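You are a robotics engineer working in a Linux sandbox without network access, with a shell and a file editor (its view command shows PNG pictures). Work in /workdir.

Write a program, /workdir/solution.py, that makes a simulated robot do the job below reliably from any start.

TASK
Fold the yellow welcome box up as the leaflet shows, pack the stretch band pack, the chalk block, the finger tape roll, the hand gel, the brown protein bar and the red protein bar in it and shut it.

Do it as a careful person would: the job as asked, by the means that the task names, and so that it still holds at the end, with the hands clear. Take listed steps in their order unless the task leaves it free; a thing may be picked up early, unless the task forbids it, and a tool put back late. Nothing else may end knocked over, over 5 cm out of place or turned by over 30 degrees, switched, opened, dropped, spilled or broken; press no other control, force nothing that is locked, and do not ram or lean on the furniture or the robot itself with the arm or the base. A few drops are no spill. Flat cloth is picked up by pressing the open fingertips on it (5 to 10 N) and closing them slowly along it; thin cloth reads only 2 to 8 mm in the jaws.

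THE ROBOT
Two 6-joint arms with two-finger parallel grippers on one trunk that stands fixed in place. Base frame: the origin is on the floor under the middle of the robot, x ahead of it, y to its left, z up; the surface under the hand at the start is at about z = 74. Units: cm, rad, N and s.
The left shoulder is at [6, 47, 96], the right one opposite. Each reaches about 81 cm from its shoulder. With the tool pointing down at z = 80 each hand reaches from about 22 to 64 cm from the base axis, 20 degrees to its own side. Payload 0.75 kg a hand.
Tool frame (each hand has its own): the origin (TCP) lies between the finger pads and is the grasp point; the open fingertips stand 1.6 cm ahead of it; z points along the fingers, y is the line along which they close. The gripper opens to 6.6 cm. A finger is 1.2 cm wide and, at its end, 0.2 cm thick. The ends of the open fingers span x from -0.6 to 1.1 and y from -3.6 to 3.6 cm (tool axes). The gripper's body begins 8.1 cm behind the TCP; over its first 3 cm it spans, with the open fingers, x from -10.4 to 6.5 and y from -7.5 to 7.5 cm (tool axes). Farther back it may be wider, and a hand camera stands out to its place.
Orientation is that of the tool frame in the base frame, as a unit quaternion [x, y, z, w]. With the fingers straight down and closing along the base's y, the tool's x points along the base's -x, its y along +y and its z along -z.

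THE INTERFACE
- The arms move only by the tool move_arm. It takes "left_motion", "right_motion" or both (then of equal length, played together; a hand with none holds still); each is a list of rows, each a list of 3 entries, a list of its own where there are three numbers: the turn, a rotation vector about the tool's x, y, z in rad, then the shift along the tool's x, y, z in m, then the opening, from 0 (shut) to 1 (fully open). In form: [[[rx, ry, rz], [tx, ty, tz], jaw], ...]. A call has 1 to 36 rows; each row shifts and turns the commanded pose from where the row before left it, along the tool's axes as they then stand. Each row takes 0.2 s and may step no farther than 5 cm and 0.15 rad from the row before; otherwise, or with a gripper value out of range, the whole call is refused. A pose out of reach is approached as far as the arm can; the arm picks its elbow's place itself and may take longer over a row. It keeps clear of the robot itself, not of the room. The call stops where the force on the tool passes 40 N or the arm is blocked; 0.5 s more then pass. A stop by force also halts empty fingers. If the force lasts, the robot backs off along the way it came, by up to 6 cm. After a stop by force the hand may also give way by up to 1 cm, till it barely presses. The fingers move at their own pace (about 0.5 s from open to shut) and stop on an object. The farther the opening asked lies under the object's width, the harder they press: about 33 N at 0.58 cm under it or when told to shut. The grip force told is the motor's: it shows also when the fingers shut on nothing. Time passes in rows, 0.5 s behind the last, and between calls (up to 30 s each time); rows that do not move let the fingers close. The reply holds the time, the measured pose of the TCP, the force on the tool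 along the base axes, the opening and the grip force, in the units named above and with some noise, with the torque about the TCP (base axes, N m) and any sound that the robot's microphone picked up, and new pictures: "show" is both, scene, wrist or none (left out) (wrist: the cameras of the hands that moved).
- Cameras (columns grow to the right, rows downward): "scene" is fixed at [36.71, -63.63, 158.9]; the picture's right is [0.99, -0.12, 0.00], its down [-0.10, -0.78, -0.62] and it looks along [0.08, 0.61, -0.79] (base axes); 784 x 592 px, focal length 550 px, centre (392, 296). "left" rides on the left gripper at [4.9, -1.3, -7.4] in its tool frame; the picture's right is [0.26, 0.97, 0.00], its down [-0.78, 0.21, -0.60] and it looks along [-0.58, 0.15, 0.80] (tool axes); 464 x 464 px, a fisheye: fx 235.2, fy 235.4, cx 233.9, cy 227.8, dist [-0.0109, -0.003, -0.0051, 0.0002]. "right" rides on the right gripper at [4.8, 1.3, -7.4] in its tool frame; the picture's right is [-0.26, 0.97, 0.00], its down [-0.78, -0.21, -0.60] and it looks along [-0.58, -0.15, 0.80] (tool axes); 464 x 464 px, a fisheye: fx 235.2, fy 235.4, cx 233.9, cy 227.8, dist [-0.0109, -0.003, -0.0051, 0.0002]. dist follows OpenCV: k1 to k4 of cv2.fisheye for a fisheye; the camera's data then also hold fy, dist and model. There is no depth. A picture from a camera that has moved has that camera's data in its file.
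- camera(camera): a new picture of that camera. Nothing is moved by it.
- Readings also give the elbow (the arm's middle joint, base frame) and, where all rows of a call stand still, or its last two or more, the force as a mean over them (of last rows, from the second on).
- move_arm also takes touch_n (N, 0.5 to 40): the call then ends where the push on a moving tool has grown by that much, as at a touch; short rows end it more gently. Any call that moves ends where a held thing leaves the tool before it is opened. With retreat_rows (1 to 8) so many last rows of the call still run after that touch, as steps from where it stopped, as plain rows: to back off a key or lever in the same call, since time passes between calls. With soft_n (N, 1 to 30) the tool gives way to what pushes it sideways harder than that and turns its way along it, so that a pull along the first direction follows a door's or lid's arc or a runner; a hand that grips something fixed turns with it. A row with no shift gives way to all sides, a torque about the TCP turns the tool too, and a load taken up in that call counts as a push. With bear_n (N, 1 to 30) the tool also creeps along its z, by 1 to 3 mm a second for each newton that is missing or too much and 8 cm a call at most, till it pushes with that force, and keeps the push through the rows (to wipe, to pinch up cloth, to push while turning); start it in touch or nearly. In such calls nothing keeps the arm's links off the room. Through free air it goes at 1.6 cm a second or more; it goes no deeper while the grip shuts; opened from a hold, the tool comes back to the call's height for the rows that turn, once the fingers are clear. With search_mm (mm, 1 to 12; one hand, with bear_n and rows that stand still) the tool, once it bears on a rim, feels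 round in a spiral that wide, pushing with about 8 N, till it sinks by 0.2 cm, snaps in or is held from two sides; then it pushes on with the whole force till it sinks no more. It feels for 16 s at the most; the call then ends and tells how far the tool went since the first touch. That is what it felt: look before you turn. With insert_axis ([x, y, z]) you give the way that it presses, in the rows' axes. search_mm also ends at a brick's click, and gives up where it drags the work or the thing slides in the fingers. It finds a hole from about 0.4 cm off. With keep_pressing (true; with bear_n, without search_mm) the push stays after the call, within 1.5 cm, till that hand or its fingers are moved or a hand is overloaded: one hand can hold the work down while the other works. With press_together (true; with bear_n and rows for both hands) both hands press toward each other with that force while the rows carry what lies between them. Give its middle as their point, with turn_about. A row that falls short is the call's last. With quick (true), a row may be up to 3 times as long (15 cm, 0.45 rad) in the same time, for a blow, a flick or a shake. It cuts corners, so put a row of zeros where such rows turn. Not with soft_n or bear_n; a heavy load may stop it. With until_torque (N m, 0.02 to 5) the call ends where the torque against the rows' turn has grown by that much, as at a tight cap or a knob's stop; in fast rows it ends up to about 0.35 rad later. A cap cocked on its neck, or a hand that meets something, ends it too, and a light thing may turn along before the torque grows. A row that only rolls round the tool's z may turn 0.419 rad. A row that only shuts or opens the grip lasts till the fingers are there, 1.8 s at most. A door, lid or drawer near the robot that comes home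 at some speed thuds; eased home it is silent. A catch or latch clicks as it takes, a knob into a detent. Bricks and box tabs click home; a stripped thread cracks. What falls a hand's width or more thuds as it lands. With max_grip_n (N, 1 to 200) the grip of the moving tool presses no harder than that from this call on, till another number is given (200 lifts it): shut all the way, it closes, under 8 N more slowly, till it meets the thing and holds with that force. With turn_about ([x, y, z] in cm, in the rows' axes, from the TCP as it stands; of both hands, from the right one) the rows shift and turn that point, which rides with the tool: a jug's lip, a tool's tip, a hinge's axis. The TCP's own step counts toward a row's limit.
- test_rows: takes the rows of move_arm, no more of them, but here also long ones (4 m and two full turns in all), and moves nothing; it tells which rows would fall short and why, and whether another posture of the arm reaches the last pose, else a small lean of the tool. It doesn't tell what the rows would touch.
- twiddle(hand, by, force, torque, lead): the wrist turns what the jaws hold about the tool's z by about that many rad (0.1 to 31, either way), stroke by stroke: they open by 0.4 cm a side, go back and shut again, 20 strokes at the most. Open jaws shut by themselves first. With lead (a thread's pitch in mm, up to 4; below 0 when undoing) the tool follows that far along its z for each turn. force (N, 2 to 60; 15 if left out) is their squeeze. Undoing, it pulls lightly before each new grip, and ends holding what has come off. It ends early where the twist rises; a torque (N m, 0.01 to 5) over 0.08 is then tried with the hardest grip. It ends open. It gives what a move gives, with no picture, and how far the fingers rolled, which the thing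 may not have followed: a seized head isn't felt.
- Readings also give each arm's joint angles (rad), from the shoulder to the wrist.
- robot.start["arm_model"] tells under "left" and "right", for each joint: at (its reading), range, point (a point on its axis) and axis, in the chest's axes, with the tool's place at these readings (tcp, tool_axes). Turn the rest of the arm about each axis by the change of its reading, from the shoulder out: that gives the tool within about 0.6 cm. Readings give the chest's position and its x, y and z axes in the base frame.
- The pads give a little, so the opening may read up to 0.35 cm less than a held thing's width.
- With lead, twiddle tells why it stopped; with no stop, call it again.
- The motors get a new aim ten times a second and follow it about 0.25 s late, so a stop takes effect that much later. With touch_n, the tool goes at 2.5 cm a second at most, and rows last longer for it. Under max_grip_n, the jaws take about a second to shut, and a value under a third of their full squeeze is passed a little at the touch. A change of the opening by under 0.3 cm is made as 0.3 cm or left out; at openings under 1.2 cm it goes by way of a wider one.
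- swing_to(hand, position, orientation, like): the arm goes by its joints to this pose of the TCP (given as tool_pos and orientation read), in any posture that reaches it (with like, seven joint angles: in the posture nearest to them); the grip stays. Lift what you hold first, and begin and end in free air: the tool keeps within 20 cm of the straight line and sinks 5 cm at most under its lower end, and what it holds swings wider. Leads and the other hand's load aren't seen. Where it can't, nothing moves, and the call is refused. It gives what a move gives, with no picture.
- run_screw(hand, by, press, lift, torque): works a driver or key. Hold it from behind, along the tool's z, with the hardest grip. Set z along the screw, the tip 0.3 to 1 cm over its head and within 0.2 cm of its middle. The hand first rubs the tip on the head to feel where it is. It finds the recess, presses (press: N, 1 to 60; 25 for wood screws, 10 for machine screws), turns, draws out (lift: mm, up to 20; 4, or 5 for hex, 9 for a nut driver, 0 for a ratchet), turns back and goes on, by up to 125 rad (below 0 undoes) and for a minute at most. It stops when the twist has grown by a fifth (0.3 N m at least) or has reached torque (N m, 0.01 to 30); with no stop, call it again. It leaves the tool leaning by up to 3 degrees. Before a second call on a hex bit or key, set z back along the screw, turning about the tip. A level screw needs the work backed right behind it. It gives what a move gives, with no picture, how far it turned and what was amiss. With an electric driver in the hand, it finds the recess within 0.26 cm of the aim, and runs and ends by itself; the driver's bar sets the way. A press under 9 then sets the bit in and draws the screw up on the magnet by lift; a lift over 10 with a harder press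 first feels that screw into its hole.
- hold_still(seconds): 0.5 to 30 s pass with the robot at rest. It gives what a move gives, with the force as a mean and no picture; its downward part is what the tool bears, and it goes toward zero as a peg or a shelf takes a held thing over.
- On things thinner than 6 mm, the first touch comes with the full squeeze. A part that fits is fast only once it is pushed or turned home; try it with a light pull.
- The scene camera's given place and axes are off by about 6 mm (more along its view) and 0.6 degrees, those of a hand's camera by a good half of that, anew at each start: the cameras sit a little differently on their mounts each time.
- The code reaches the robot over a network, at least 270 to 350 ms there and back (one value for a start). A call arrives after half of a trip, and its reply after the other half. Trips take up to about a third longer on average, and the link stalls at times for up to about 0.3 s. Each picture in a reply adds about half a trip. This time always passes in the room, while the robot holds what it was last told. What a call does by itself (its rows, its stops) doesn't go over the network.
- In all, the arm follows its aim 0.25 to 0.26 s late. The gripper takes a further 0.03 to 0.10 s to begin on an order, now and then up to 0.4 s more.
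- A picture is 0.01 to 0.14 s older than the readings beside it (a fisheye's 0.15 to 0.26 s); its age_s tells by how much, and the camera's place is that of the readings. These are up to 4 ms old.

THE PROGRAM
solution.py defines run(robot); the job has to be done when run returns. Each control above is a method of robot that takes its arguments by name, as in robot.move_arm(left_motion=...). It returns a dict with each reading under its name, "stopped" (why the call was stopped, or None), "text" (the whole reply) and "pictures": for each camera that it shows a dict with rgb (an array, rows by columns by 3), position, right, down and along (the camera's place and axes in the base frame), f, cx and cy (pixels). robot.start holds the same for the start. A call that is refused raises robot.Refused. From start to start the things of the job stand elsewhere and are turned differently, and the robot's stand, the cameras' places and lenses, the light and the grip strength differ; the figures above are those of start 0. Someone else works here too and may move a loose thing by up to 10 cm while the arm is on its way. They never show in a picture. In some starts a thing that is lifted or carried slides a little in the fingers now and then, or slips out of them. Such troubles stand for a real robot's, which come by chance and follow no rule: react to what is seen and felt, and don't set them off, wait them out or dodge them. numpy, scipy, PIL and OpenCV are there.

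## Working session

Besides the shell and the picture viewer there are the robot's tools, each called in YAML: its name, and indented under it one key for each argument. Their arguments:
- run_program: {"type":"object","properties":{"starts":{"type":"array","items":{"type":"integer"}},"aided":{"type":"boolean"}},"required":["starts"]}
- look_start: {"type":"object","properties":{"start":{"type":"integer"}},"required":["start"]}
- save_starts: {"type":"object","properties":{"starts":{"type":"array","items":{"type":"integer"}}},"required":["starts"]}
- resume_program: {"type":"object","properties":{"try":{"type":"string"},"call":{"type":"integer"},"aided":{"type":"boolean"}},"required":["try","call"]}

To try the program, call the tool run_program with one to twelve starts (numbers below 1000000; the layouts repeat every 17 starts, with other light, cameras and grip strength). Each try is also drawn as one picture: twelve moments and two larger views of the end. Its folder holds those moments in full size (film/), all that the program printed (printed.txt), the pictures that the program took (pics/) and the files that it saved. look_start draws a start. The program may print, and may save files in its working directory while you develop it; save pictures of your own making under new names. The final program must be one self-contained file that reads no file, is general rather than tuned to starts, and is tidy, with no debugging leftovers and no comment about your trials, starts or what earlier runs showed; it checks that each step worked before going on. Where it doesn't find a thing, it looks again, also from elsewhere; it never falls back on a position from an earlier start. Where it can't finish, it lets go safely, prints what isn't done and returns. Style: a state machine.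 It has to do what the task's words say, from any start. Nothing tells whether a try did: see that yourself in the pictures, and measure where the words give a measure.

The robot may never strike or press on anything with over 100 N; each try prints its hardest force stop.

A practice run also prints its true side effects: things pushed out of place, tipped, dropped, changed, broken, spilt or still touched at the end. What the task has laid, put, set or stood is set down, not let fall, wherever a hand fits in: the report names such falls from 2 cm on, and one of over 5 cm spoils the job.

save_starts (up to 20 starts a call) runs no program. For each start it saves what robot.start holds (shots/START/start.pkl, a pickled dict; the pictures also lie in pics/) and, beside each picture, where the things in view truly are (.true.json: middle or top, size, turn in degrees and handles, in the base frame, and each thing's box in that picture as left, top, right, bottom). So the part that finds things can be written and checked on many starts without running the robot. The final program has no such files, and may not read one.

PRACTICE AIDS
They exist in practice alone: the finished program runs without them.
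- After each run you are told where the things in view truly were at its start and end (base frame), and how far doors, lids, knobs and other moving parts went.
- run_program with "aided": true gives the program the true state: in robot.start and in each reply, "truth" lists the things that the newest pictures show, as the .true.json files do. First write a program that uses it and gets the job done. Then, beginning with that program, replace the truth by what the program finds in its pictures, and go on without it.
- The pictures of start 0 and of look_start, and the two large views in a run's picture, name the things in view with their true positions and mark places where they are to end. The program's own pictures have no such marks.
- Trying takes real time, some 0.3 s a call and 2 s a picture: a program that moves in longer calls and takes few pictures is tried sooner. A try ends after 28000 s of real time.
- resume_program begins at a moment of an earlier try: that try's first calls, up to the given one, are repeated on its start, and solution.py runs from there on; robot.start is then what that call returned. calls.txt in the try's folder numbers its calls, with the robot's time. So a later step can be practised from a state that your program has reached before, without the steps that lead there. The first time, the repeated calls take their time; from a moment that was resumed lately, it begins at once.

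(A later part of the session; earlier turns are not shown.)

run_program:
  starts: [120,121,122,123,124,126,127,128]
  aided: true

```text
start 120: the program ran to its end; ended at 629 s after 258 calls; force stops 1, the hardest at 40 N; side effects: none; picture: runs/072_start120/film.png
truly, at the start (base frame, cm): yellow welcome box middle [39.5, -3.4, 74.1], turned -168.0 degrees; stretch band pack middle [46.1, 37.8, 75.0], turned -4.0 degrees; yellow welcome box inside top [39.6, -3.6, 74.3], turned -168.0 degrees; chalk block middle [45.5, 25.7, 75.1], turned -115.0 degrees; finger tape roll middle [57.6, 28.9, 75.2], turned -113.0 degrees; hand gel middle [54.5, 21.0, 75.0], turned 3.0 degrees; brown protein bar middle [34.0, 22.1, 74.9], turned 14.0 degrees; red protein bar middle [34.3, 32.2, 74.9], turned -16.0 degrees; yellow welcome box right side middle [26.4, -6.3, 74.1], turned to 0.0 degrees (shut 90.0, open 0.0); yellow welcome box right front ear middle [24.0, 4.7, 74.1], turned to -0.0 degrees (shut 90.0, open 0.0); yellow welcome box front wall middle [37.1, 7.8, 74.1], turned to -0.0 degrees (shut 90.0, open 0.0); yellow welcome box wall top middle [36.5, 10.8, 74.1], turned to -0.0 degrees (shut 90.0, open 0.0); yellow welcome box right back ear middle [28.8, -17.3, 74.1], turned to 0.0 degrees (shut 90.0, open 0.0); yellow welcome box inner wall middle [35.8, 13.7, 74.1], turned to -0.0 degrees (shut 90.0, open 0.0); yellow welcome box back wall middle [42.0, -14.6, 74.1], turned to -0.0 degrees (shut 90.0, open 0.0); small yellow plate middle [56.5, 40.5, 78.6], turned 0.0 degrees
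truly, at the end (base frame, cm): yellow welcome box middle [42.7, -13.7, 74.2], turned -167.0 degrees; stretch band pack middle [46.1, 37.8, 75.0], turned -4.0 degrees; yellow welcome box inside top [42.7, -13.9, 74.3], turned -167.0 degrees; chalk block middle [45.5, 25.7, 75.1], turned -115.0 degrees; finger tape roll middle [57.6, 28.9, 75.2], turned -113.0 degrees; hand gel middle [54.5, 21.0, 75.0], turned 3.0 degrees; brown protein bar middle [34.0, 22.1, 74.9], turned 14.0 degrees; red protein bar middle [34.3, 32.2, 74.9], turned -16.0 degrees; yellow welcome box right back ear middle [36.8, -23.6, 77.1], turned to 88.6 degrees (shut 90.0, open 0.0); yellow welcome box right lid wing middle [35.6, -38.5, 74.2], turned to 0.5 degrees (shut 90.0, open 0.0); yellow welcome box right side middle [32.1, -16.1, 76.9], turned to 85.8 degrees (shut 90.0, open 0.0); yellow welcome box back wall middle [45.2, -24.9, 74.2], turned to -0.2 degrees (shut 90.0, open 0.0); yellow welcome box lid middle [47.5, -35.5, 74.1], turned to 0.1 degrees (shut 90.0, open 0.0); star collar middle [45.5, 46.0, 74.9], turned -56.0 degrees; dumbbell bar middle [36.5, 52.0, 76.1], turned 89.0 degrees; yellow welcome box left back ear middle [52.3, -20.2, 77.2], turned to 88.2 degrees (shut 90.0, open 0.0)
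truly, parts that move: yellow welcome box right side turns from 90 (shut) to 0 (open) degrees: 0 at the start, 0 to 144 on the way, 85.8 at the end; yellow welcome box right front ear turns from 90 (shut) to 0 (open) degrees: -0 at the start, -21.3 to 150.1 on the way, 84.9 at the end; yellow welcome box front wall turns from 90 (shut) to 0 (open) degrees: -0 at the start, -0.1 to 90.6 on the way, 12.5 at the end; yellow welcome box wall top turns from 90 (shut) to 0 (open) degrees: -0 at the start, -0 to 59.9 on the way, 26.9 at the end; yellow welcome box right back ear turns from 90 (shut) to 0 (open) degrees: 0 at the start, -21.3 to 150.4 on the way, 88.6 at the end; yellow welcome box inner wall turns from 90 (shut) to 0 (open) degrees: -0 at the start, -0 to 149.9 on the way, 76.5 at the end; yellow welcome box back wall turns from 90 (shut) to 0 (open) degrees: -0 at the start, -1.8 to 0.2 on the way, -0.2 at the end; yellow welcome box right lid wing turns from 90 (shut) to 0 (open) degrees: 0 at the start, 0 to 0.6 on the way, 0.5 at the end
#76 STOP stopped in row 3 (right hand): the force on the tool passed its limit at 40 N (the readings are from after the stop); the commande
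#76 turn_ears: an arm was stopped
#194 lock_front: the box has moved
#214 lock_front: the front wall is not rolled over
#236 lock_front: the front wall is not rolled over
#245 lock_front: a place is out of reach
#255 lock_front: a place is out of reach
#257 Not done: the box is not folded up; the stretch band pack is not packed; the chalk block is not packed; the finger tape roll is not packed; the hand gel is not packed; the brown protein bar is not packed; the red protein bar is not packed; the lid is not shut

start 121: the program ran to its end; ended at 628 s after 235 calls; force stops 0; side effects: none; picture: runs/072_start121/film.png
truly, at the start (base frame, cm): yellow welcome box middle [42.3, -2.7, 74.1], turned -162.0 degrees; stretch band pack middle [48.1, 33.9, 75.0], turned -21.0 degrees; yellow welcome box inside top [42.3, -2.8, 74.3], turned -162.0 degrees; chalk block middle [46.2, 24.3, 75.1], turned -89.0 degrees; finger tape roll middle [62.1, 32.2, 75.2], turned -65.0 degrees; hand gel middle [55.4, 22.6, 75.0], turned -15.0 degrees; brown protein bar middle [33.9, 21.5, 74.9], turned 15.0 degrees; red protein bar middle [35.2, 31.1, 74.9], turned 14.0 degrees; yellow welcome box right front ear middle [26.1, 3.9, 74.1], turned to -0.0 degrees (shut 90.0, open 0.0); yellow welcome box right side middle [29.5, -6.8, 74.1], turned to 0.0 degrees (shut 90.0, open 0.0); yellow welcome box front wall middle [38.8, 8.2, 74.1], turned to -0.0 degrees (shut 90.0, open 0.0); yellow welcome box wall top middle [37.8, 11.1, 74.1], turned to -0.0 degrees (shut 90.0, open 0.0); yellow welcome box inner wall middle [36.9, 14.0, 74.1], turned to -0.0 degrees (shut 90.0, open 0.0); yellow welcome box right back ear middle [33.0, -17.5, 74.1], turned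 to 0.0 degrees (shut 90.0, open 0.0); yellow welcome box back wall middle [45.8, -13.6, 74.1], turned to -0.0 degrees (shut 90.0, open 0.0); yellow welcome box left front ear middle [51.6, 12.2, 74.1], turned to -0.0 degrees (shut 90.0, open 0.0)
truly, at the end (base frame, cm): yellow welcome box middle [42.7, -3.9, 74.1], turned -173.0 degrees; stretch band pack middle [48.1, 33.9, 75.0], turned -21.0 degrees; yellow welcome box inside top [42.7, -4.0, 74.3], turned -173.0 degrees; chalk block middle [46.2, 24.3, 75.1], turned -89.0 degrees; finger tape roll middle [62.1, 32.2, 75.2], turned -65.0 degrees; hand gel middle [55.4, 22.6, 75.0], turned -15.0 degrees; brown protein bar middle [33.9, 21.5, 74.9], turned 15.0 degrees; red protein bar middle [35.2, 31.1, 74.9], turned 14.0 degrees; yellow welcome box right lid wing middle [33.2, -27.8, 74.2], turned to 0.4 degrees (shut 90.0, open 0.0); yellow welcome box lid middle [45.4, -26.0, 74.1], turned to 0.0 degrees (shut 90.0, open 0.0); yellow welcome box lid flap middle [46.6, -36.4, 74.2], turned to 0.6 degrees (shut 90.0, open 0.0); yellow welcome box right back ear middle [35.9, -13.2, 77.1], turned to 87.9 degrees (shut 90.0, open 0.0); star collar middle [45.5, 46.0, 74.9], turned -56.0 degrees; dumbbell bar middle [36.5, 52.0, 76.1], turned 89.0 degrees; yellow welcome box inner wall middle [41.1, 8.8, 81.4], turned to 34.7 degrees (shut 90.0, open 0.0); yellow welcome box back wall middle [44.1, -15.2, 74.1], turned to -0.0 degrees (shut 90.0, open 0.0)
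truly, parts that move: yellow welcome box right front ear turns from 90 (shut) to 0 (open) degrees: -0 at the start, -24.6 to 149 on the way, 88.6 at the end; yellow welcome box right side turns from 90 (shut) to 0 (open) degrees: 0 at the start, 0 to 145.2 on the way, 86.4 at the end; yellow welcome box front wall turns from 90 (shut) to 0 (open) degrees: -0 at the start, -0.1 to 90.4 on the way, 47 at the end; yellow welcome box wall top turns from 90 (shut) to 0 (open) degrees: -0 at the start, -0 to 28.9 on the way, 9.3 at the end; yellow welcome box inner wall turns from 90 (shut) to 0 (open) degrees: -0 at the start, -0 to 125.8 on the way, 34.7 at the end; yellow welcome box right back ear turns from 90 (shut) to 0 (open) degrees: 0 at the start, -24.6 to 149.4 on the way, 87.9 at the end; yellow welcome box back wall turns from 90 (shut) to 0 (open) degrees: -0 at the start, -0.2 to 1.4 on the way, -0 at the end; yellow welcome box left front ear turns from 90 (shut) to 0 (open) degrees: -0 at the start, -17.5 to 150 on the way, 88.4 at the end
#176 STOP stopped in row 6 (left hand): the held thing left the tool; the commanded pose is now the measured one
#176 roll_front: an arm was stopped
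#186 roll_front: the box has moved
#204 roll_front: the front wall is not rolled over
#213 roll_front: the box has moved
#231 roll_front: the front wall is not rolled over
#233 Not done: the box is not folded up; the stretch band pack is not packed; the chalk block is not packed; the finger tape roll is not packed; the hand gel is not packed; the brown protein bar is not packed; the red protein bar is not packed; the lid is not shut

start 122: the program ran to its end; ended at 617 s after 236 calls; force stops 1, the hardest at 40 N; side effects: none; picture: runs/072_start122/film.png
truly, at the start (base frame, cm): yellow welcome box middle [48.1, -2.6, 74.1], turned -173.0 degrees; stretch band pack middle [48.2, 34.0, 75.0], turned -4.0 degrees; yellow welcome box inside top [48.2, -2.8, 74.3], turned -173.0 degrees; chalk block middle [46.3, 25.7, 75.1], turned -90.0 degrees; finger tape roll middle [58.4, 33.1, 75.2], turned -111.0 degrees; hand gel middle [54.7, 25.3, 75.0], turned 11.0 degrees; brown protein bar middle [35.7, 26.8, 74.9], turned 11.0 degrees; red protein bar middle [36.2, 33.7, 74.9], turned -3.0 degrees; yellow welcome box right side middle [34.8, -4.3, 74.1], turned to 0.0 degrees (shut 90.0, open 0.0); yellow welcome box right back ear middle [36.3, -15.5, 74.1], turned to 0.0 degrees (shut 90.0, open 0.0); yellow welcome box right front ear middle [33.4, 6.9, 74.1], turned to -0.0 degrees (shut 90.0, open 0.0); yellow welcome box back wall middle [49.6, -13.9, 74.1], turned to -0.0 degrees (shut 90.0, open 0.0); yellow welcome box front wall middle [46.7, 8.7, 74.1], turned to -0.0 degrees (shut 90.0, open 0.0); yellow welcome box wall top middle [46.3, 11.8, 74.1], turned to -0.0 degrees (shut 90.0, open 0.0); yellow welcome box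 inner wall middle [45.9, 14.8, 74.1], turned to -0.0 degrees (shut 90.0, open 0.0); yellow welcome box right lid wing middle [38.7, -26.6, 74.1], turned to 0.0 degrees (shut 90.0, open 0.0)
truly, at the end (base frame, cm): yellow welcome box middle [39.2, -2.1, 74.2], turned -168.0 degrees; stretch band pack middle [48.2, 34.0, 75.0], turned -4.0 degrees; yellow welcome box inside top [39.2, -2.3, 74.3], turned -168.0 degrees; chalk block middle [46.3, 25.7, 75.1], turned -90.0 degrees; finger tape roll middle [58.4, 33.1, 75.2], turned -111.0 degrees; hand gel middle [54.7, 25.3, 75.0], turned 11.0 degrees; brown protein bar middle [35.7, 26.8, 74.9], turned 11.0 degrees; red protein bar middle [36.2, 33.7, 74.9], turned -3.0 degrees; yellow welcome box right lid wing middle [31.7, -26.8, 74.2], turned to 0.3 degrees (shut 90.0, open 0.0); yellow welcome box lid flap middle [45.9, -34.2, 74.2], turned to 0.6 degrees (shut 90.0, open 0.0); yellow welcome box lid middle [43.7, -24.0, 74.1], turned to 0.1 degrees (shut 90.0, open 0.0); yellow welcome box right back ear middle [33.1, -12.0, 77.2], turned to 88.4 degrees (shut 90.0, open 0.0); star collar middle [45.5, 46.0, 74.9], turned -56.0 degrees; dumbbell bar middle [36.5, 52.0, 76.1], turned 89.0 degrees; yellow welcome box inner wall middle [36.5, 10.5, 78.1], turned to 80.6 degrees (shut 90.0, open 0.0); yellow welcome box wall top middle [36.2, 11.8, 75.6], turned to 32.0 degrees (shut 90.0, open 0.0)
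truly, parts that move: yellow welcome box right side turns from 90 (shut) to 0 (open) degrees: 0 at the start, 0 to 142 on the way, 84.7 at the end; yellow welcome box right back ear turns from 90 (shut) to 0 (open) degrees: 0 at the start, -15 to 150 on the way, 88.4 at the end; yellow welcome box right front ear turns from 90 (shut) to 0 (open) degrees: -0 at the start, -15.1 to 150.4 on the way, 89.2 at the end; yellow welcome box back wall turns from 90 (shut) to 0 (open) degrees: -0 at the start, -2.2 to 0.2 on the way, -0.1 at the end; yellow welcome box front wall turns from 90 (shut) to 0 (open) degrees: -0 at the start, -0.1 to 90.6 on the way, 13.1 at the end; yellow welcome box wall top turns from 90 (shut) to 0 (open) degrees: -0 at the start, -0 to 60.3 on the way, 32 at the end; yellow welcome box inner wall turns from 90 (shut) to 0 (open) degrees: -0 at the start, -0 to 135.8 on the way, 80.6 at the end; yellow welcome box right lid wing turns from 90 (shut) to 0 (open) degrees: 0 at the start, 0 to 0.4 on the way, 0.3 at the end
#184 lock_front: the box has moved
#202 STOP stopped in row 5 (left hand): the force on the tool passed its limit at 40 N (the readings are from after the stop); the commanded
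#202 lock_front: an arm was stopped
#224 lock_front: the front wall is not rolled over
#228 lock_front: the box is not seen as expected
#232 lock_front: the box is not seen as expected
#234 Not done: the box is not folded up; the stretch band pack is not packed; the chalk block is not packed; the finger tape roll is not packed; the hand gel is not packed; the brown protein bar is not packed; the red protein bar is not packed; the lid is not shut

start 123: the program ran to its end; ended at 666 s after 258 calls; force stops 2, the hardest at 47 N; side effects: wb box right side is still touched; picture: runs/072_start123/film.png
truly, at the start (base frame, cm): yellow welcome box middle [41.6, -0.7, 74.1], turned -153.0 degrees; stretch band pack middle [45.7, 34.3, 75.0], turned 7.0 degrees; yellow welcome box inside top [41.7, -0.9, 74.3], turned -153.0 degrees; chalk block middle [45.3, 26.7, 75.1], turned -86.0 degrees; finger tape roll middle [56.2, 34.0, 75.2], turned -110.0 degrees; hand gel middle [54.9, 24.8, 75.0], turned -5.0 degrees; brown protein bar middle [32.7, 25.2, 74.9], turned 7.0 degrees; red protein bar middle [34.0, 33.0, 74.9], turned -22.0 degrees; dumbbell bar middle [36.5, 52.0, 76.1], turned 89.0 degrees; star collar middle [45.5, 46.0, 74.9], turned -56.0 degrees; medium green plate middle [56.5, 44.9, 79.6], turned 0.0 degrees; large red plate middle [56.5, 49.3, 80.3], turned 0.0 degrees; star collar middle [45.5, 57.0, 74.9], turned -90.0 degrees; small yellow plate middle [56.5, 40.5, 78.6], turned 0.0 degrees; yellow welcome box right front ear middle [24.6, 3.3, 74.1], turned to -0.0 degrees (shut 90.0, open 0.0); large red plate middle [56.5, 53.7, 80.3], turned 0.0 degrees
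truly, at the end (base frame, cm): yellow welcome box middle [31.1, -2.4, 74.2], turned 134.0 degrees; stretch band pack middle [45.7, 34.3, 75.0], turned 7.0 degrees; yellow welcome box inside top [30.9, -2.5, 74.4], turned 134.0 degrees; chalk block middle [45.3, 26.7, 75.1], turned -86.0 degrees; finger tape roll middle [56.2, 34.0, 75.2], turned -110.0 degrees; hand gel middle [54.9, 24.8, 75.0], turned -5.0 degrees; brown protein bar middle [32.7, 25.2, 74.9], turned 7.0 degrees; red protein bar middle [34.0, 33.0, 74.9], turned -22.0 degrees; yellow welcome box left lid wing middle [23.5, -27.0, 74.1], turned to 0.8 degrees (shut 90.0, open 0.0); yellow welcome box left back ear middle [30.6, -14.0, 77.3], turned to 86.8 degrees (shut 90.0, open 0.0); star collar middle [45.5, 46.0, 74.9], turned -56.0 degrees; dumbbell bar middle [36.5, 52.0, 76.1], turned 89.0 degrees; yellow welcome box right front ear middle [31.6, 9.1, 77.0], turned to 88.4 degrees (shut 90.0, open 0.0); yellow welcome box left side middle [38.7, -10.1, 77.1], turned to 84.5 degrees (shut 90.0, open 0.0); yellow welcome box inner wall middle [40.3, 6.8, 81.2], turned to 42.8 degrees (shut 90.0, open 0.0); yellow welcome box lid middle [15.1, -18.0, 74.0], turned to -0.5 degrees (shut 90.0, open 0.0)
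truly, parts that move: yellow welcome box right front ear turns from 90 (shut) to 0 (open) degrees: -0 at the start, -20.7 to 148.9 on the way, 88.4 at the end; yellow welcome box right lid wing turns from 90 (shut) to 0 (open) degrees: 0 at the start, 0 to 0.6 on the way, 0.5 at the end; yellow welcome box right back ear turns from 90 (shut) to 0 (open) degrees: 0 at the start, -7.9 to 150.5 on the way, 88.9 at the end; yellow welcome box lid turns from 90 (shut) to 0 (open) degrees: 0 at the start, -0.5 to 0.1 on the way, -0.5 at the end; yellow welcome box lid flap turns from 90 (shut) to 0 (open) degrees: 0 at the start, 0 to 0.9 on the way, 0.8 at the end; yellow welcome box back wall turns from 90 (shut) to 0 (open) degrees: -0 at the start, -0.6 to 1.3 on the way, -0.6 at the end; yellow welcome box front wall turns from 90 (shut) to 0 (open) degrees: -0 at the start, -0.1 to 90.5 on the way, 43.3 at the end; yellow welcome box left side turns from 90 (shut) to 0 (open) degrees: 0 at the start, 0 to 142.6 on the way, 84.5 at the end
#185 STOP stopped in row 6 (left hand): the held thing left the tool; the commanded pose is now the measured one
#185 roll_front: an arm was stopped
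#195 roll_front: the box has moved
#208 STOP stopped in row 6 (left hand): the force on the tool passed its limit at 43 N (the readings are from after the stop); the commanded
#208 roll_front: an arm was stopped
#216 STOP stopped in row 7 (right hand): the force on the tool passed its limit at 47 N (the readings are from after the stop); the commande
#216 roll_front: the holding hand was stopped
#237 lock_front: the box is not seen as expected
#242 lock_front: the box is not seen as expected
#246 lock_front: the box is not seen as expected
#250 lock_front: the box is not seen as expected
#254 lock_front: the box is not seen as expected
#256 Not done: the box is not folded up; the stretch band pack is not packed; the chalk block is not packed; the finger tape roll is not packed; the hand gel is not packed; the brown protein bar is not packed; the red protein bar is not packed; the lid is not shut

start 124: the program ran to its end; ended at 1031 s after 430 calls; force stops 0; side effects: none; picture: runs/072_start124/film.png
truly, at the start (base frame, cm): yellow welcome box middle [40.0, -4.3, 74.1], turned 168.0 degrees; stretch band pack middle [46.5, 35.3, 75.0], turned 10.0 degrees; yellow welcome box inside top [39.9, -4.4, 74.3], turned 168.0 degrees; chalk block middle [46.5, 26.7, 75.1], turned -87.0 degrees; finger tape roll middle [61.1, 31.6, 75.2], turned -87.0 degrees; hand gel middle [58.2, 21.5, 75.0], turned -4.0 degrees; brown protein bar middle [35.2, 24.2, 74.9], turned 15.0 degrees; red protein bar middle [34.9, 33.4, 74.9], turned 27.0 degrees; yellow welcome box right side middle [26.8, -1.6, 74.1], turned to 0.0 degrees (shut 90.0, open 0.0); yellow welcome box right front ear middle [29.1, 9.4, 74.1], turned to -0.0 degrees (shut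 90.0, open 0.0); yellow welcome box right back ear middle [24.6, -12.6, 74.1], turned to 0.0 degrees (shut 90.0, open 0.0); yellow welcome box front wall middle [42.3, 6.9, 74.1], turned to -0.0 degrees (shut 90.0, open 0.0); yellow welcome box wall top middle [42.9, 10.0, 74.1], turned to -0.0 degrees (shut 90.0, open 0.0); yellow welcome box back wall middle [37.7, -15.5, 74.1], turned to -0.0 degrees (shut 90.0, open 0.0); yellow welcome box inner wall middle [43.5, 12.9, 74.1], turned to -0.0 degrees (shut 90.0, open 0.0); yellow welcome box right lid wing middle [23.4, -24.0, 74.1], turned to 0.0 degrees (shut 90.0, open 0.0)
truly, at the end (base frame, cm): yellow welcome box inside top [40.8, 4.9, 74.3], turned -180.0 degrees; yellow welcome box wall top middle [40.8, 13.4, 79.7], turned to 85.7 degrees (shut 90.0, open 0.0); yellow welcome box front wall middle [40.8, 13.7, 76.9], turned to 89.5 degrees (shut 90.0, open 0.0); star collar middle [45.5, 46.0, 74.9], turned -56.0 degrees; dumbbell bar middle [36.5, 52.0, 76.1], turned 89.0 degrees; yellow welcome box inner wall middle [40.8, 13.0, 77.0], turned to 93.5 degrees (shut 90.0, open 0.0); yellow welcome box lid flap middle [40.8, 12.6, 76.7], turned to 85.6 degrees (shut 90.0, open 0.0); small yellow plate middle [56.5, 40.5, 78.6], turned 0.0 degrees; medium green plate middle [56.5, 44.9, 79.6], turned 0.0 degrees; large red plate middle [56.5, 49.3, 80.3], turned 0.0 degrees; yellow welcome box right side middle [30.2, 5.1, 76.9], turned to 89.7 degrees (shut 90.0, open 0.0); yellow welcome box right lid wing middle [30.7, 4.6, 77.2], turned to 91.0 degrees (shut 90.0, open 0.0); yellow welcome box lid middle [40.9, 4.3, 79.4], turned to 94.2 degrees (shut 90.0, open 0.0); star collar middle [45.5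, 57.0, 74.9], turned -90.0 degrees; yellow welcome box back wall middle [40.9, -3.7, 76.9], turned to 87.8 degrees (shut 90.0, open 0.0); large red plate middle [56.5, 53.7, 80.3], turned 0.0 degrees
truly, parts that move: yellow welcome box right side turns from 90 (shut) to 0 (open) degrees: 0 at the start, 0 to 142.9 on the way, 89.7 at the end; yellow welcome box right front ear turns from 90 (shut) to 0 (open) degrees: -0 at the start, -18.3 to 149.2 on the way, 89.6 at the end; yellow welcome box right back ear turns from 90 (shut) to 0 (open) degrees: 0 at the start, -18.3 to 150.3 on the way, 89.5 at the end; yellow welcome box front wall turns from 90 (shut) to 0 (open) degrees: -0 at the start, -0.1 to 90.6 on the way, 89.5 at the end; yellow welcome box wall top turns from 90 (shut) to 0 (open) degrees: -0 at the start, -0 to 96.3 on the way, 85.7 at the end; yellow welcome box back wall turns from 90 (shut) to 0 (open) degrees: -0 at the start, -0.4 to 90.4 on the way, 87.8 at the end; yellow welcome box inner wall turns from 90 (shut) to 0 (open) degrees: -0 at the start, -0 to 108.8 on the way, 93.5 at the end; yellow welcome box right lid wing turns from 90 (shut) to 0 (open) degrees: 0 at the start, 0 to 154.7 on the way, 91 at the end
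#430 The box is folded, packed and shut.

start 126: the program ran to its end; ended at 594 s after 230 calls; force stops 0; side effects: none; picture: runs/072_start126/film.png
truly, at the start (base frame, cm): yellow welcome box middle [43.3, -2.3, 74.1], turned -161.0 degrees; stretch band pack middle [45.7, 35.3, 75.0], turned -3.0 degrees; yellow welcome box inside top [43.4, -2.5, 74.3], turned -161.0 degrees; chalk block middle [46.3, 26.9, 75.1], turned -69.0 degrees; finger tape roll middle [57.0, 33.7, 75.2], turned -85.0 degrees; brown protein bar middle [32.2, 24.2, 74.9], turned -3.0 degrees; red protein bar middle [33.2, 32.2, 74.9], turned 8.0 degrees; yellow welcome box right side middle [30.7, -6.7, 74.1], turned to 0.0 degrees (shut 90.0, open 0.0); yellow welcome box right front ear middle [27.0, 3.9, 74.1], turned to -0.0 degrees (shut 90.0, open 0.0); yellow welcome box front wall middle [39.6, 8.5, 74.1], turned to -0.0 degrees (shut 90.0, open 0.0); yellow welcome box right back ear middle [34.4, -17.3, 74.1], turned to 0.0 degrees (shut 90.0, open 0.0); yellow welcome box wall top middle [38.6, 11.4, 74.1], turned to -0.0 degrees (shut 90.0, open 0.0); yellow welcome box back wall middle [47.1, -13.1, 74.1], turned to -0.0 degrees (shut 90.0, open 0.0); yellow welcome box inner wall middle [37.6, 14.3, 74.1], turned to -0.0 degrees (shut 90.0, open 0.0); dumbbell bar middle [36.5, 52.0, 76.1], turned 89.0 degrees; yellow welcome box left side middle [56.0, 2.1, 74.1], turned to 0.0 degrees (shut 90.0, open 0.0)
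truly, at the end (base frame, cm): yellow welcome box middle [40.8, -4.6, 74.2], turned -168.0 degrees; stretch band pack middle [45.7, 35.3, 75.0], turned -3.0 degrees; yellow welcome box inside top [40.8, -4.8, 74.3], turned -168.0 degrees; chalk block middle [46.3, 26.9, 75.1], turned -69.0 degrees; finger tape roll middle [57.0, 33.7, 75.2], turned -85.0 degrees; hand gel middle [55.7, 24.5, 75.0], turned -15.0 degrees; brown protein bar middle [32.2, 24.2, 74.9], turned -3.0 degrees; red protein bar middle [33.2, 32.2, 74.9], turned 8.0 degrees; yellow welcome box right lid wing middle [33.6, -29.4, 74.2], turned to 0.3 degrees (shut 90.0, open 0.0); yellow welcome box lid middle [45.6, -26.4, 74.1], turned to 0.0 degrees (shut 90.0, open 0.0); yellow welcome box right back ear middle [34.8, -14.5, 77.1], turned to 89.1 degrees (shut 90.0, open 0.0); yellow welcome box lid flap middle [47.8, -36.6, 74.2], turned to 0.5 degrees (shut 90.0, open 0.0); star collar middle [45.5, 46.0, 74.9], turned -56.0 degrees; dumbbell bar middle [36.5, 52.0, 76.1], turned 89.0 degrees; yellow welcome box back wall middle [43.2, -15.8, 74.2], turned to -0.0 degrees (shut 90.0, open 0.0); small yellow plate middle [56.5, 40.5, 78.6], turned 0.0 degrees
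truly, parts that move: yellow welcome box right side turns from 90 (shut) to 0 (open) degrees: 0 at the start, 0 to 143.5 on the way, 85.6 at the end; yellow welcome box right front ear turns from 90 (shut) to 0 (open) degrees: -0 at the start, -20 to 149.1 on the way, 88.3 at the end; yellow welcome box front wall turns from 90 (shut) to 0 (open) degrees: -0 at the start, -0.1 to 90.4 on the way, 50.5 at the end; yellow welcome box right back ear turns from 90 (shut) to 0 (open) degrees: 0 at the start, -19.9 to 150.5 on the way, 89.1 at the end; yellow welcome box wall top turns from 90 (shut) to 0 (open) degrees: -0 at the start, -0 to 96.9 on the way, 50.7 at the end; yellow welcome box back wall turns from 90 (shut) to 0 (open) degrees: -0 at the start, -0.1 to 1.7 on the way, -0 at the end; yellow welcome box inner wall turns from 90 (shut) to 0 (open) degrees: -0 at the start, -0 to 90.2 on the way, 52.9 at the end; yellow welcome box left side turns from 90 (shut) to 0 (open) degrees: 0 at the start, 0 to 142.1 on the way, 84.7 at the end
#202 lock_front: the box has moved
#208 lock_front: the box is not seen as expected
#214 lock_front: the box is not seen as expected
#220 lock_front: the box is not seen as expected
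#226 lock_front: the box is not seen as expected
#228 Not done: the box is not folded up; the stretch band pack is not packed; the chalk block is not packed; the finger tape roll is not packed; the hand gel is not packed; the brown protein bar is not packed; the red protein bar is not packed; the lid is not shut

start 127: the program ran to its end; ended at 787 s after 310 calls; force stops 1, the hardest at 40 N; side effects: none; picture: runs/072_start127/film.png
truly, at the start (base frame, cm): yellow welcome box middle [43.6, -0.5, 74.1], turned 166.0 degrees; stretch band pack middle [48.9, 32.4, 75.0], turned -4.0 degrees; yellow welcome box inside top [43.5, -0.6, 74.3], turned 166.0 degrees; chalk block middle [46.0, 25.7, 75.1], turned -91.0 degrees; finger tape roll middle [63.7, 31.4, 75.2], turned -91.0 degrees; hand gel middle [55.2, 24.8, 75.0], turned -8.0 degrees; brown protein bar middle [32.6, 24.9, 74.9], turned 7.0 degrees; red protein bar middle [35.8, 32.0, 74.9], turned -12.0 degrees; yellow welcome box right side middle [30.6, 2.8, 74.1], turned to 0.0 degrees (shut 90.0, open 0.0); yellow welcome box right back ear middle [27.9, -8.2, 74.1], turned to 0.0 degrees (shut 90.0, open 0.0); dumbbell bar middle [36.5, 52.0, 76.1], turned 89.0 degrees; yellow welcome box right front ear middle [33.3, 13.7, 74.1], turned to -0.0 degrees (shut 90.0, open 0.0); star collar middle [45.5, 46.0, 74.9], turned -56.0 degrees; medium green plate middle [56.5, 44.9, 79.6], turned 0.0 degrees; yellow welcome box back wall middle [40.8, -11.6, 74.1], turned to -0.0 degrees (shut 90.0, open 0.0); large red plate middle [56.5, 49.3, 80.3], turned 0.0 degrees
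truly, at the end (base frame, cm): yellow welcome box middle [44.3, 5.1, 74.2], turned -172.0 degrees; stretch band pack middle [48.9, 32.4, 75.0], turned -4.0 degrees; yellow welcome box inside top [44.3, 4.9, 74.3], turned -172.0 degrees; chalk block middle [46.0, 25.7, 75.1], turned -91.0 degrees; finger tape roll middle [63.7, 31.4, 75.2], turned -91.0 degrees; hand gel middle [55.2, 24.8, 75.0], turned -8.0 degrees; brown protein bar middle [32.6, 24.9, 74.9], turned 7.0 degrees; red protein bar middle [35.8, 32.0, 74.9], turned -12.0 degrees; yellow welcome box right lid wing middle [35.2, -19.1, 74.2], turned to 0.4 degrees (shut 90.0, open 0.0); yellow welcome box lid flap middle [48.7, -26.0, 76.3], turned to 66.4 degrees (shut 90.0, open 0.0); yellow welcome box wall top middle [43.1, 13.3, 79.7], turned to 85.9 degrees (shut 90.0, open 0.0); yellow welcome box right front ear middle [35.4, 12.2, 76.9], turned to 89.6 degrees (shut 90.0, open 0.0); star collar middle [45.5, 46.0, 74.9], turned -56.0 degrees; yellow welcome box front wall middle [43.0, 13.7, 76.9], turned to 89.5 degrees (shut 90.0, open 0.0); dumbbell bar middle [36.5, 52.0, 76.1], turned 89.0 degrees; yellow welcome box inner wall middle [43.1, 12.9, 77.0], turned to 93.4 degrees (shut 90.0, open 0.0)
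truly, parts that move: yellow welcome box right side turns from 90 (shut) to 0 (open) degrees: 0 at the start, 0 to 144.1 on the way, 89.1 at the end; yellow welcome box right back ear turns from 90 (shut) to 0 (open) degrees: 0 at the start, -21.6 to 149.9 on the way, 88.2 at the end; yellow welcome box right front ear turns from 90 (shut) to 0 (open) degrees: -0 at the start, -21.6 to 149.6 on the way, 89.6 at the end; yellow welcome box back wall turns from 90 (shut) to 0 (open) degrees: -0 at the start, -2.1 to 0.2 on the way, -0.1 at the end; yellow welcome box lid flap turns from 90 (shut) to 0 (open) degrees: 0 at the start, 0 to 119 on the way, 66.4 at the end; yellow welcome box lid turns from 90 (shut) to 0 (open) degrees: 0 at the start, -1.9 to 0.3 on the way, 0.1 at the end; yellow welcome box right lid wing turns from 90 (shut) to 0 (open) degrees: 0 at the start, 0 to 0.5 on the way, 0.4 at the end; yellow welcome box left lid wing turns from 90 (shut) to 0 (open) degrees: 0 at the start, 0 to 160 on the way, 95.2 at the end
#245 STOP stopped in row 5 (right hand): the force on the tool passed its limit at 40 N (the readings are from after the stop); the commande
#245 crease_lid_flaps: an arm was stopped
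#270 crease_lid_flaps: the near wing springs back too far
#281 crease_lid_flaps: the jaws miss the front wall
#293 crease_lid_flaps: the jaws miss the front wall
#305 crease_lid_flaps: the jaws miss the front wall
#308 Not done: the stretch band pack is not packed; the chalk block is not packed; the finger tape roll is not packed; the hand gel is not packed; the brown protein bar is not packed; the red protein bar is not packed; the lid is not shut

start 128: the program crashed; ended at 588 s after 224 calls; force stops 0; side effects: none; picture: runs/072_start128/film.png
truly, at the start (base frame, cm): yellow welcome box middle [44.1, -3.3, 74.1], turned 172.0 degrees; stretch band pack middle [48.9, 32.7, 75.0], turned 0.0 degrees; yellow welcome box inside top [44.0, -3.5, 74.3], turned 172.0 degrees; chalk block middle [47.9, 25.7, 75.1], turned -93.0 degrees; finger tape roll middle [61.7, 34.5, 75.2], turned -74.0 degrees; hand gel middle [61.6, 24.9, 75.0], turned -11.0 degrees; brown protein bar middle [36.1, 23.7, 74.9], turned 6.0 degrees; red protein bar middle [36.7, 33.8, 74.9], turned 6.0 degrees; yellow welcome box right side middle [30.8, -1.5, 74.1], turned to 0.0 degrees (shut 90.0, open 0.0); yellow welcome box right back ear middle [29.3, -12.7, 74.1], turned to 0.0 degrees (shut 90.0, open 0.0); yellow welcome box back wall middle [42.5, -14.6, 74.1], turned to -0.0 degrees (shut 90.0, open 0.0); yellow welcome box right front ear middle [32.3, 9.6, 74.1], turned to -0.0 degrees (shut 90.0, open 0.0); yellow welcome box front wall middle [45.6, 8.0, 74.1], turned to -0.0 degrees (shut 90.0, open 0.0); yellow welcome box wall top middle [46.0, 11.1, 74.1], turned to -0.0 degrees (shut 90.0, open 0.0); dumbbell bar middle [36.5, 52.0, 76.1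], turned 89.0 degrees; yellow welcome box right lid wing middle [28.8, -24.1, 74.1], turned to 0.0 degrees (shut 90.0, open 0.0)
truly, at the end (base frame, cm): yellow welcome box middle [42.6, 6.7, 74.2], turned 177.0 degrees; stretch band pack middle [48.9, 32.7, 75.0], turned 0.0 degrees; yellow welcome box inside top [42.6, 6.5, 74.3], turned 177.0 degrees; chalk block middle [47.9, 25.7, 75.1], turned -93.0 degrees; finger tape roll middle [61.7, 34.5, 75.2], turned -74.0 degrees; hand gel middle [61.6, 24.9, 75.0], turned -11.0 degrees; brown protein bar middle [36.1, 23.7, 74.9], turned 6.0 degrees; red protein bar middle [36.7, 33.8, 74.9], turned 6.0 degrees; yellow welcome box back wall middle [41.9, -4.7, 74.2], turned to -0.0 degrees (shut 90.0, open 0.0); yellow welcome box left back ear middle [49.9, -2.1, 76.9], turned to 88.1 degrees (shut 90.0, open 0.0); yellow welcome box lid middle [41.3, -15.6, 74.1], turned to 0.0 degrees (shut 90.0, open 0.0); yellow welcome box right back ear middle [34.4, -1.2, 76.9], turned to 88.6 degrees (shut 90.0, open 0.0); yellow welcome box left lid wing middle [53.6, -16.6, 74.2], turned to 0.3 degrees (shut 90.0, open 0.0); yellow welcome box lid flap middle [40.7, -26.0, 74.3], turned to 4.6 degrees (shut 90.0, open 0.0); yellow welcome box left side middle [53.3, 6.1, 76.9], turned to 89.1 degrees (shut 90.0, open 0.0); yellow welcome box right side middle [31.9, 7.3, 76.9], turned to 89.1 degrees (shut 90.0, open 0.0)
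truly, parts that move: yellow welcome box right side turns from 90 (shut) to 0 (open) degrees: 0 at the start, 0 to 142.8 on the way, 89.1 at the end; yellow welcome box right back ear turns from 90 (shut) to 0 (open) degrees: 0 at the start, -18 to 150.2 on the way, 88.6 at the end; yellow welcome box back wall turns from 90 (shut) to 0 (open) degrees: -0 at the start, -0.1 to 0.1 on the way, -0 at the end; yellow welcome box right front ear turns from 90 (shut) to 0 (open) degrees: -0 at the start, -18 to 149.6 on the way, 89.6 at the end; yellow welcome box front wall turns from 90 (shut) to 0 (open) degrees: -0 at the start, -0.1 to 90.6 on the way, 89.5 at the end; yellow welcome box wall top turns from 90 (shut) to 0 (open) degrees: -0 at the start, -0 to 96.4 on the way, 88.6 at the end; yellow welcome box right lid wing turns from 90 (shut) to 0 (open) degrees: 0 at the start, 0 to 0.4 on the way, 0.3 at the end; yellow welcome box lid flap turns from 90 (shut) to 0 (open) degrees: 0 at the start, 0 to 4.6 on the way, 4.6 at the end
 SCRIPT(job) if SCRIPT else job.run()
                               ~~~~~~~^^
  File "solution.py", line 1559, in run
    self.state, in_a_row = self.state(), 0
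                           ~~~~~~~~~~^^
  File "solution.py", line 1827, in g
    return f(self)
  File "solution.py", line 1672, in crease_lid_flaps
    self.crease(self.right, name, alongs, 'lid', wanted, seen_from, hold=hold, dwell=dwell)
    ~~~~~~~~~~~^^^^^^^^^^^^^^^^^^^^^^^^^^^^^^^^^^^^^^^^^^^^^^^^^^^^^^^^^^^^^^^^^^^^^^^^^^^^
  File "solution.py", line 1609, in crease
    self.hands.fold_flap(arm, name, alongs, panel, self.peaks[name], **how)
    ~~~~~~~~~~~~~~~~~~~~^^^^^^^^^^^^^^^^^^^^^^^^^^^^^^^^^^^^^^^^^^^^^^^^^^^
  File "solution.py", line 1196, in fold_flap
    option = self.set_to_work(arm, product(alongs, (slant, 15), range(0, 46, 5), (1, -1)), all_poses, carried_by(name),
                              dislike, panel, unease, hold)
  File "solution.py", line 1098, in set_to_work
    works = sorted((work for work in works if work.spare > TOO_TIGHT),
            ~~~~~~^^^^^^^^^^^^^^^^^^^^^^^^^^^^^^^^^^^^^^^^^^^^^^^^^^^^
                   key=lambda work: dislike(*work.option) - min(work.spare, ENOUGH))[:24]
                   ^^^^^^^^^^^^^^^^^^^^^^^^^^^^^^^^^^^^^^^^^^^^^^^^^^^^^^^^^^^^^^^^^
  File "solution.py", line 1098, in <genexpr>
    works = sorted((work for work in works if work.spare > TOO_TIGHT),
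                                              ^^^^^^^^^^
    val = self.func(instance)
  File "solution.py", line 711, in spare
    ends = self.poses[::max(1, len(self.poses) - 1)]
           ^^^^^^^^^^
    val = self.func(instance)
  File "solution.py", line 707, in poses
    return self.poses_of(*self.option)
           ~~~~~~~~~~~~~^^^^^^^^^^^^^^
  File "solution.py", line 1097, in <lambda>
    works = candidates(arm, options, lambda *option: poses(*option, count=6), self.box, skip=skip)
                                                     ~~~~~^^^^^^^^^^^^^^^^^^
  File "solution.py", line 1186, in all_poses
    return [first] + [self.edge_pose(arm, first_hinge, *option, first_peak)] * flat + rest
                     ~~~~~~~~~~~~~~~~~~~~~~~~~~~~~~~~~~~~~~~~~~~~~~~~~~~~~~~~^~~~~~
TypeError: can't multiply sequence by non-int of type 'numpy.bool'
```

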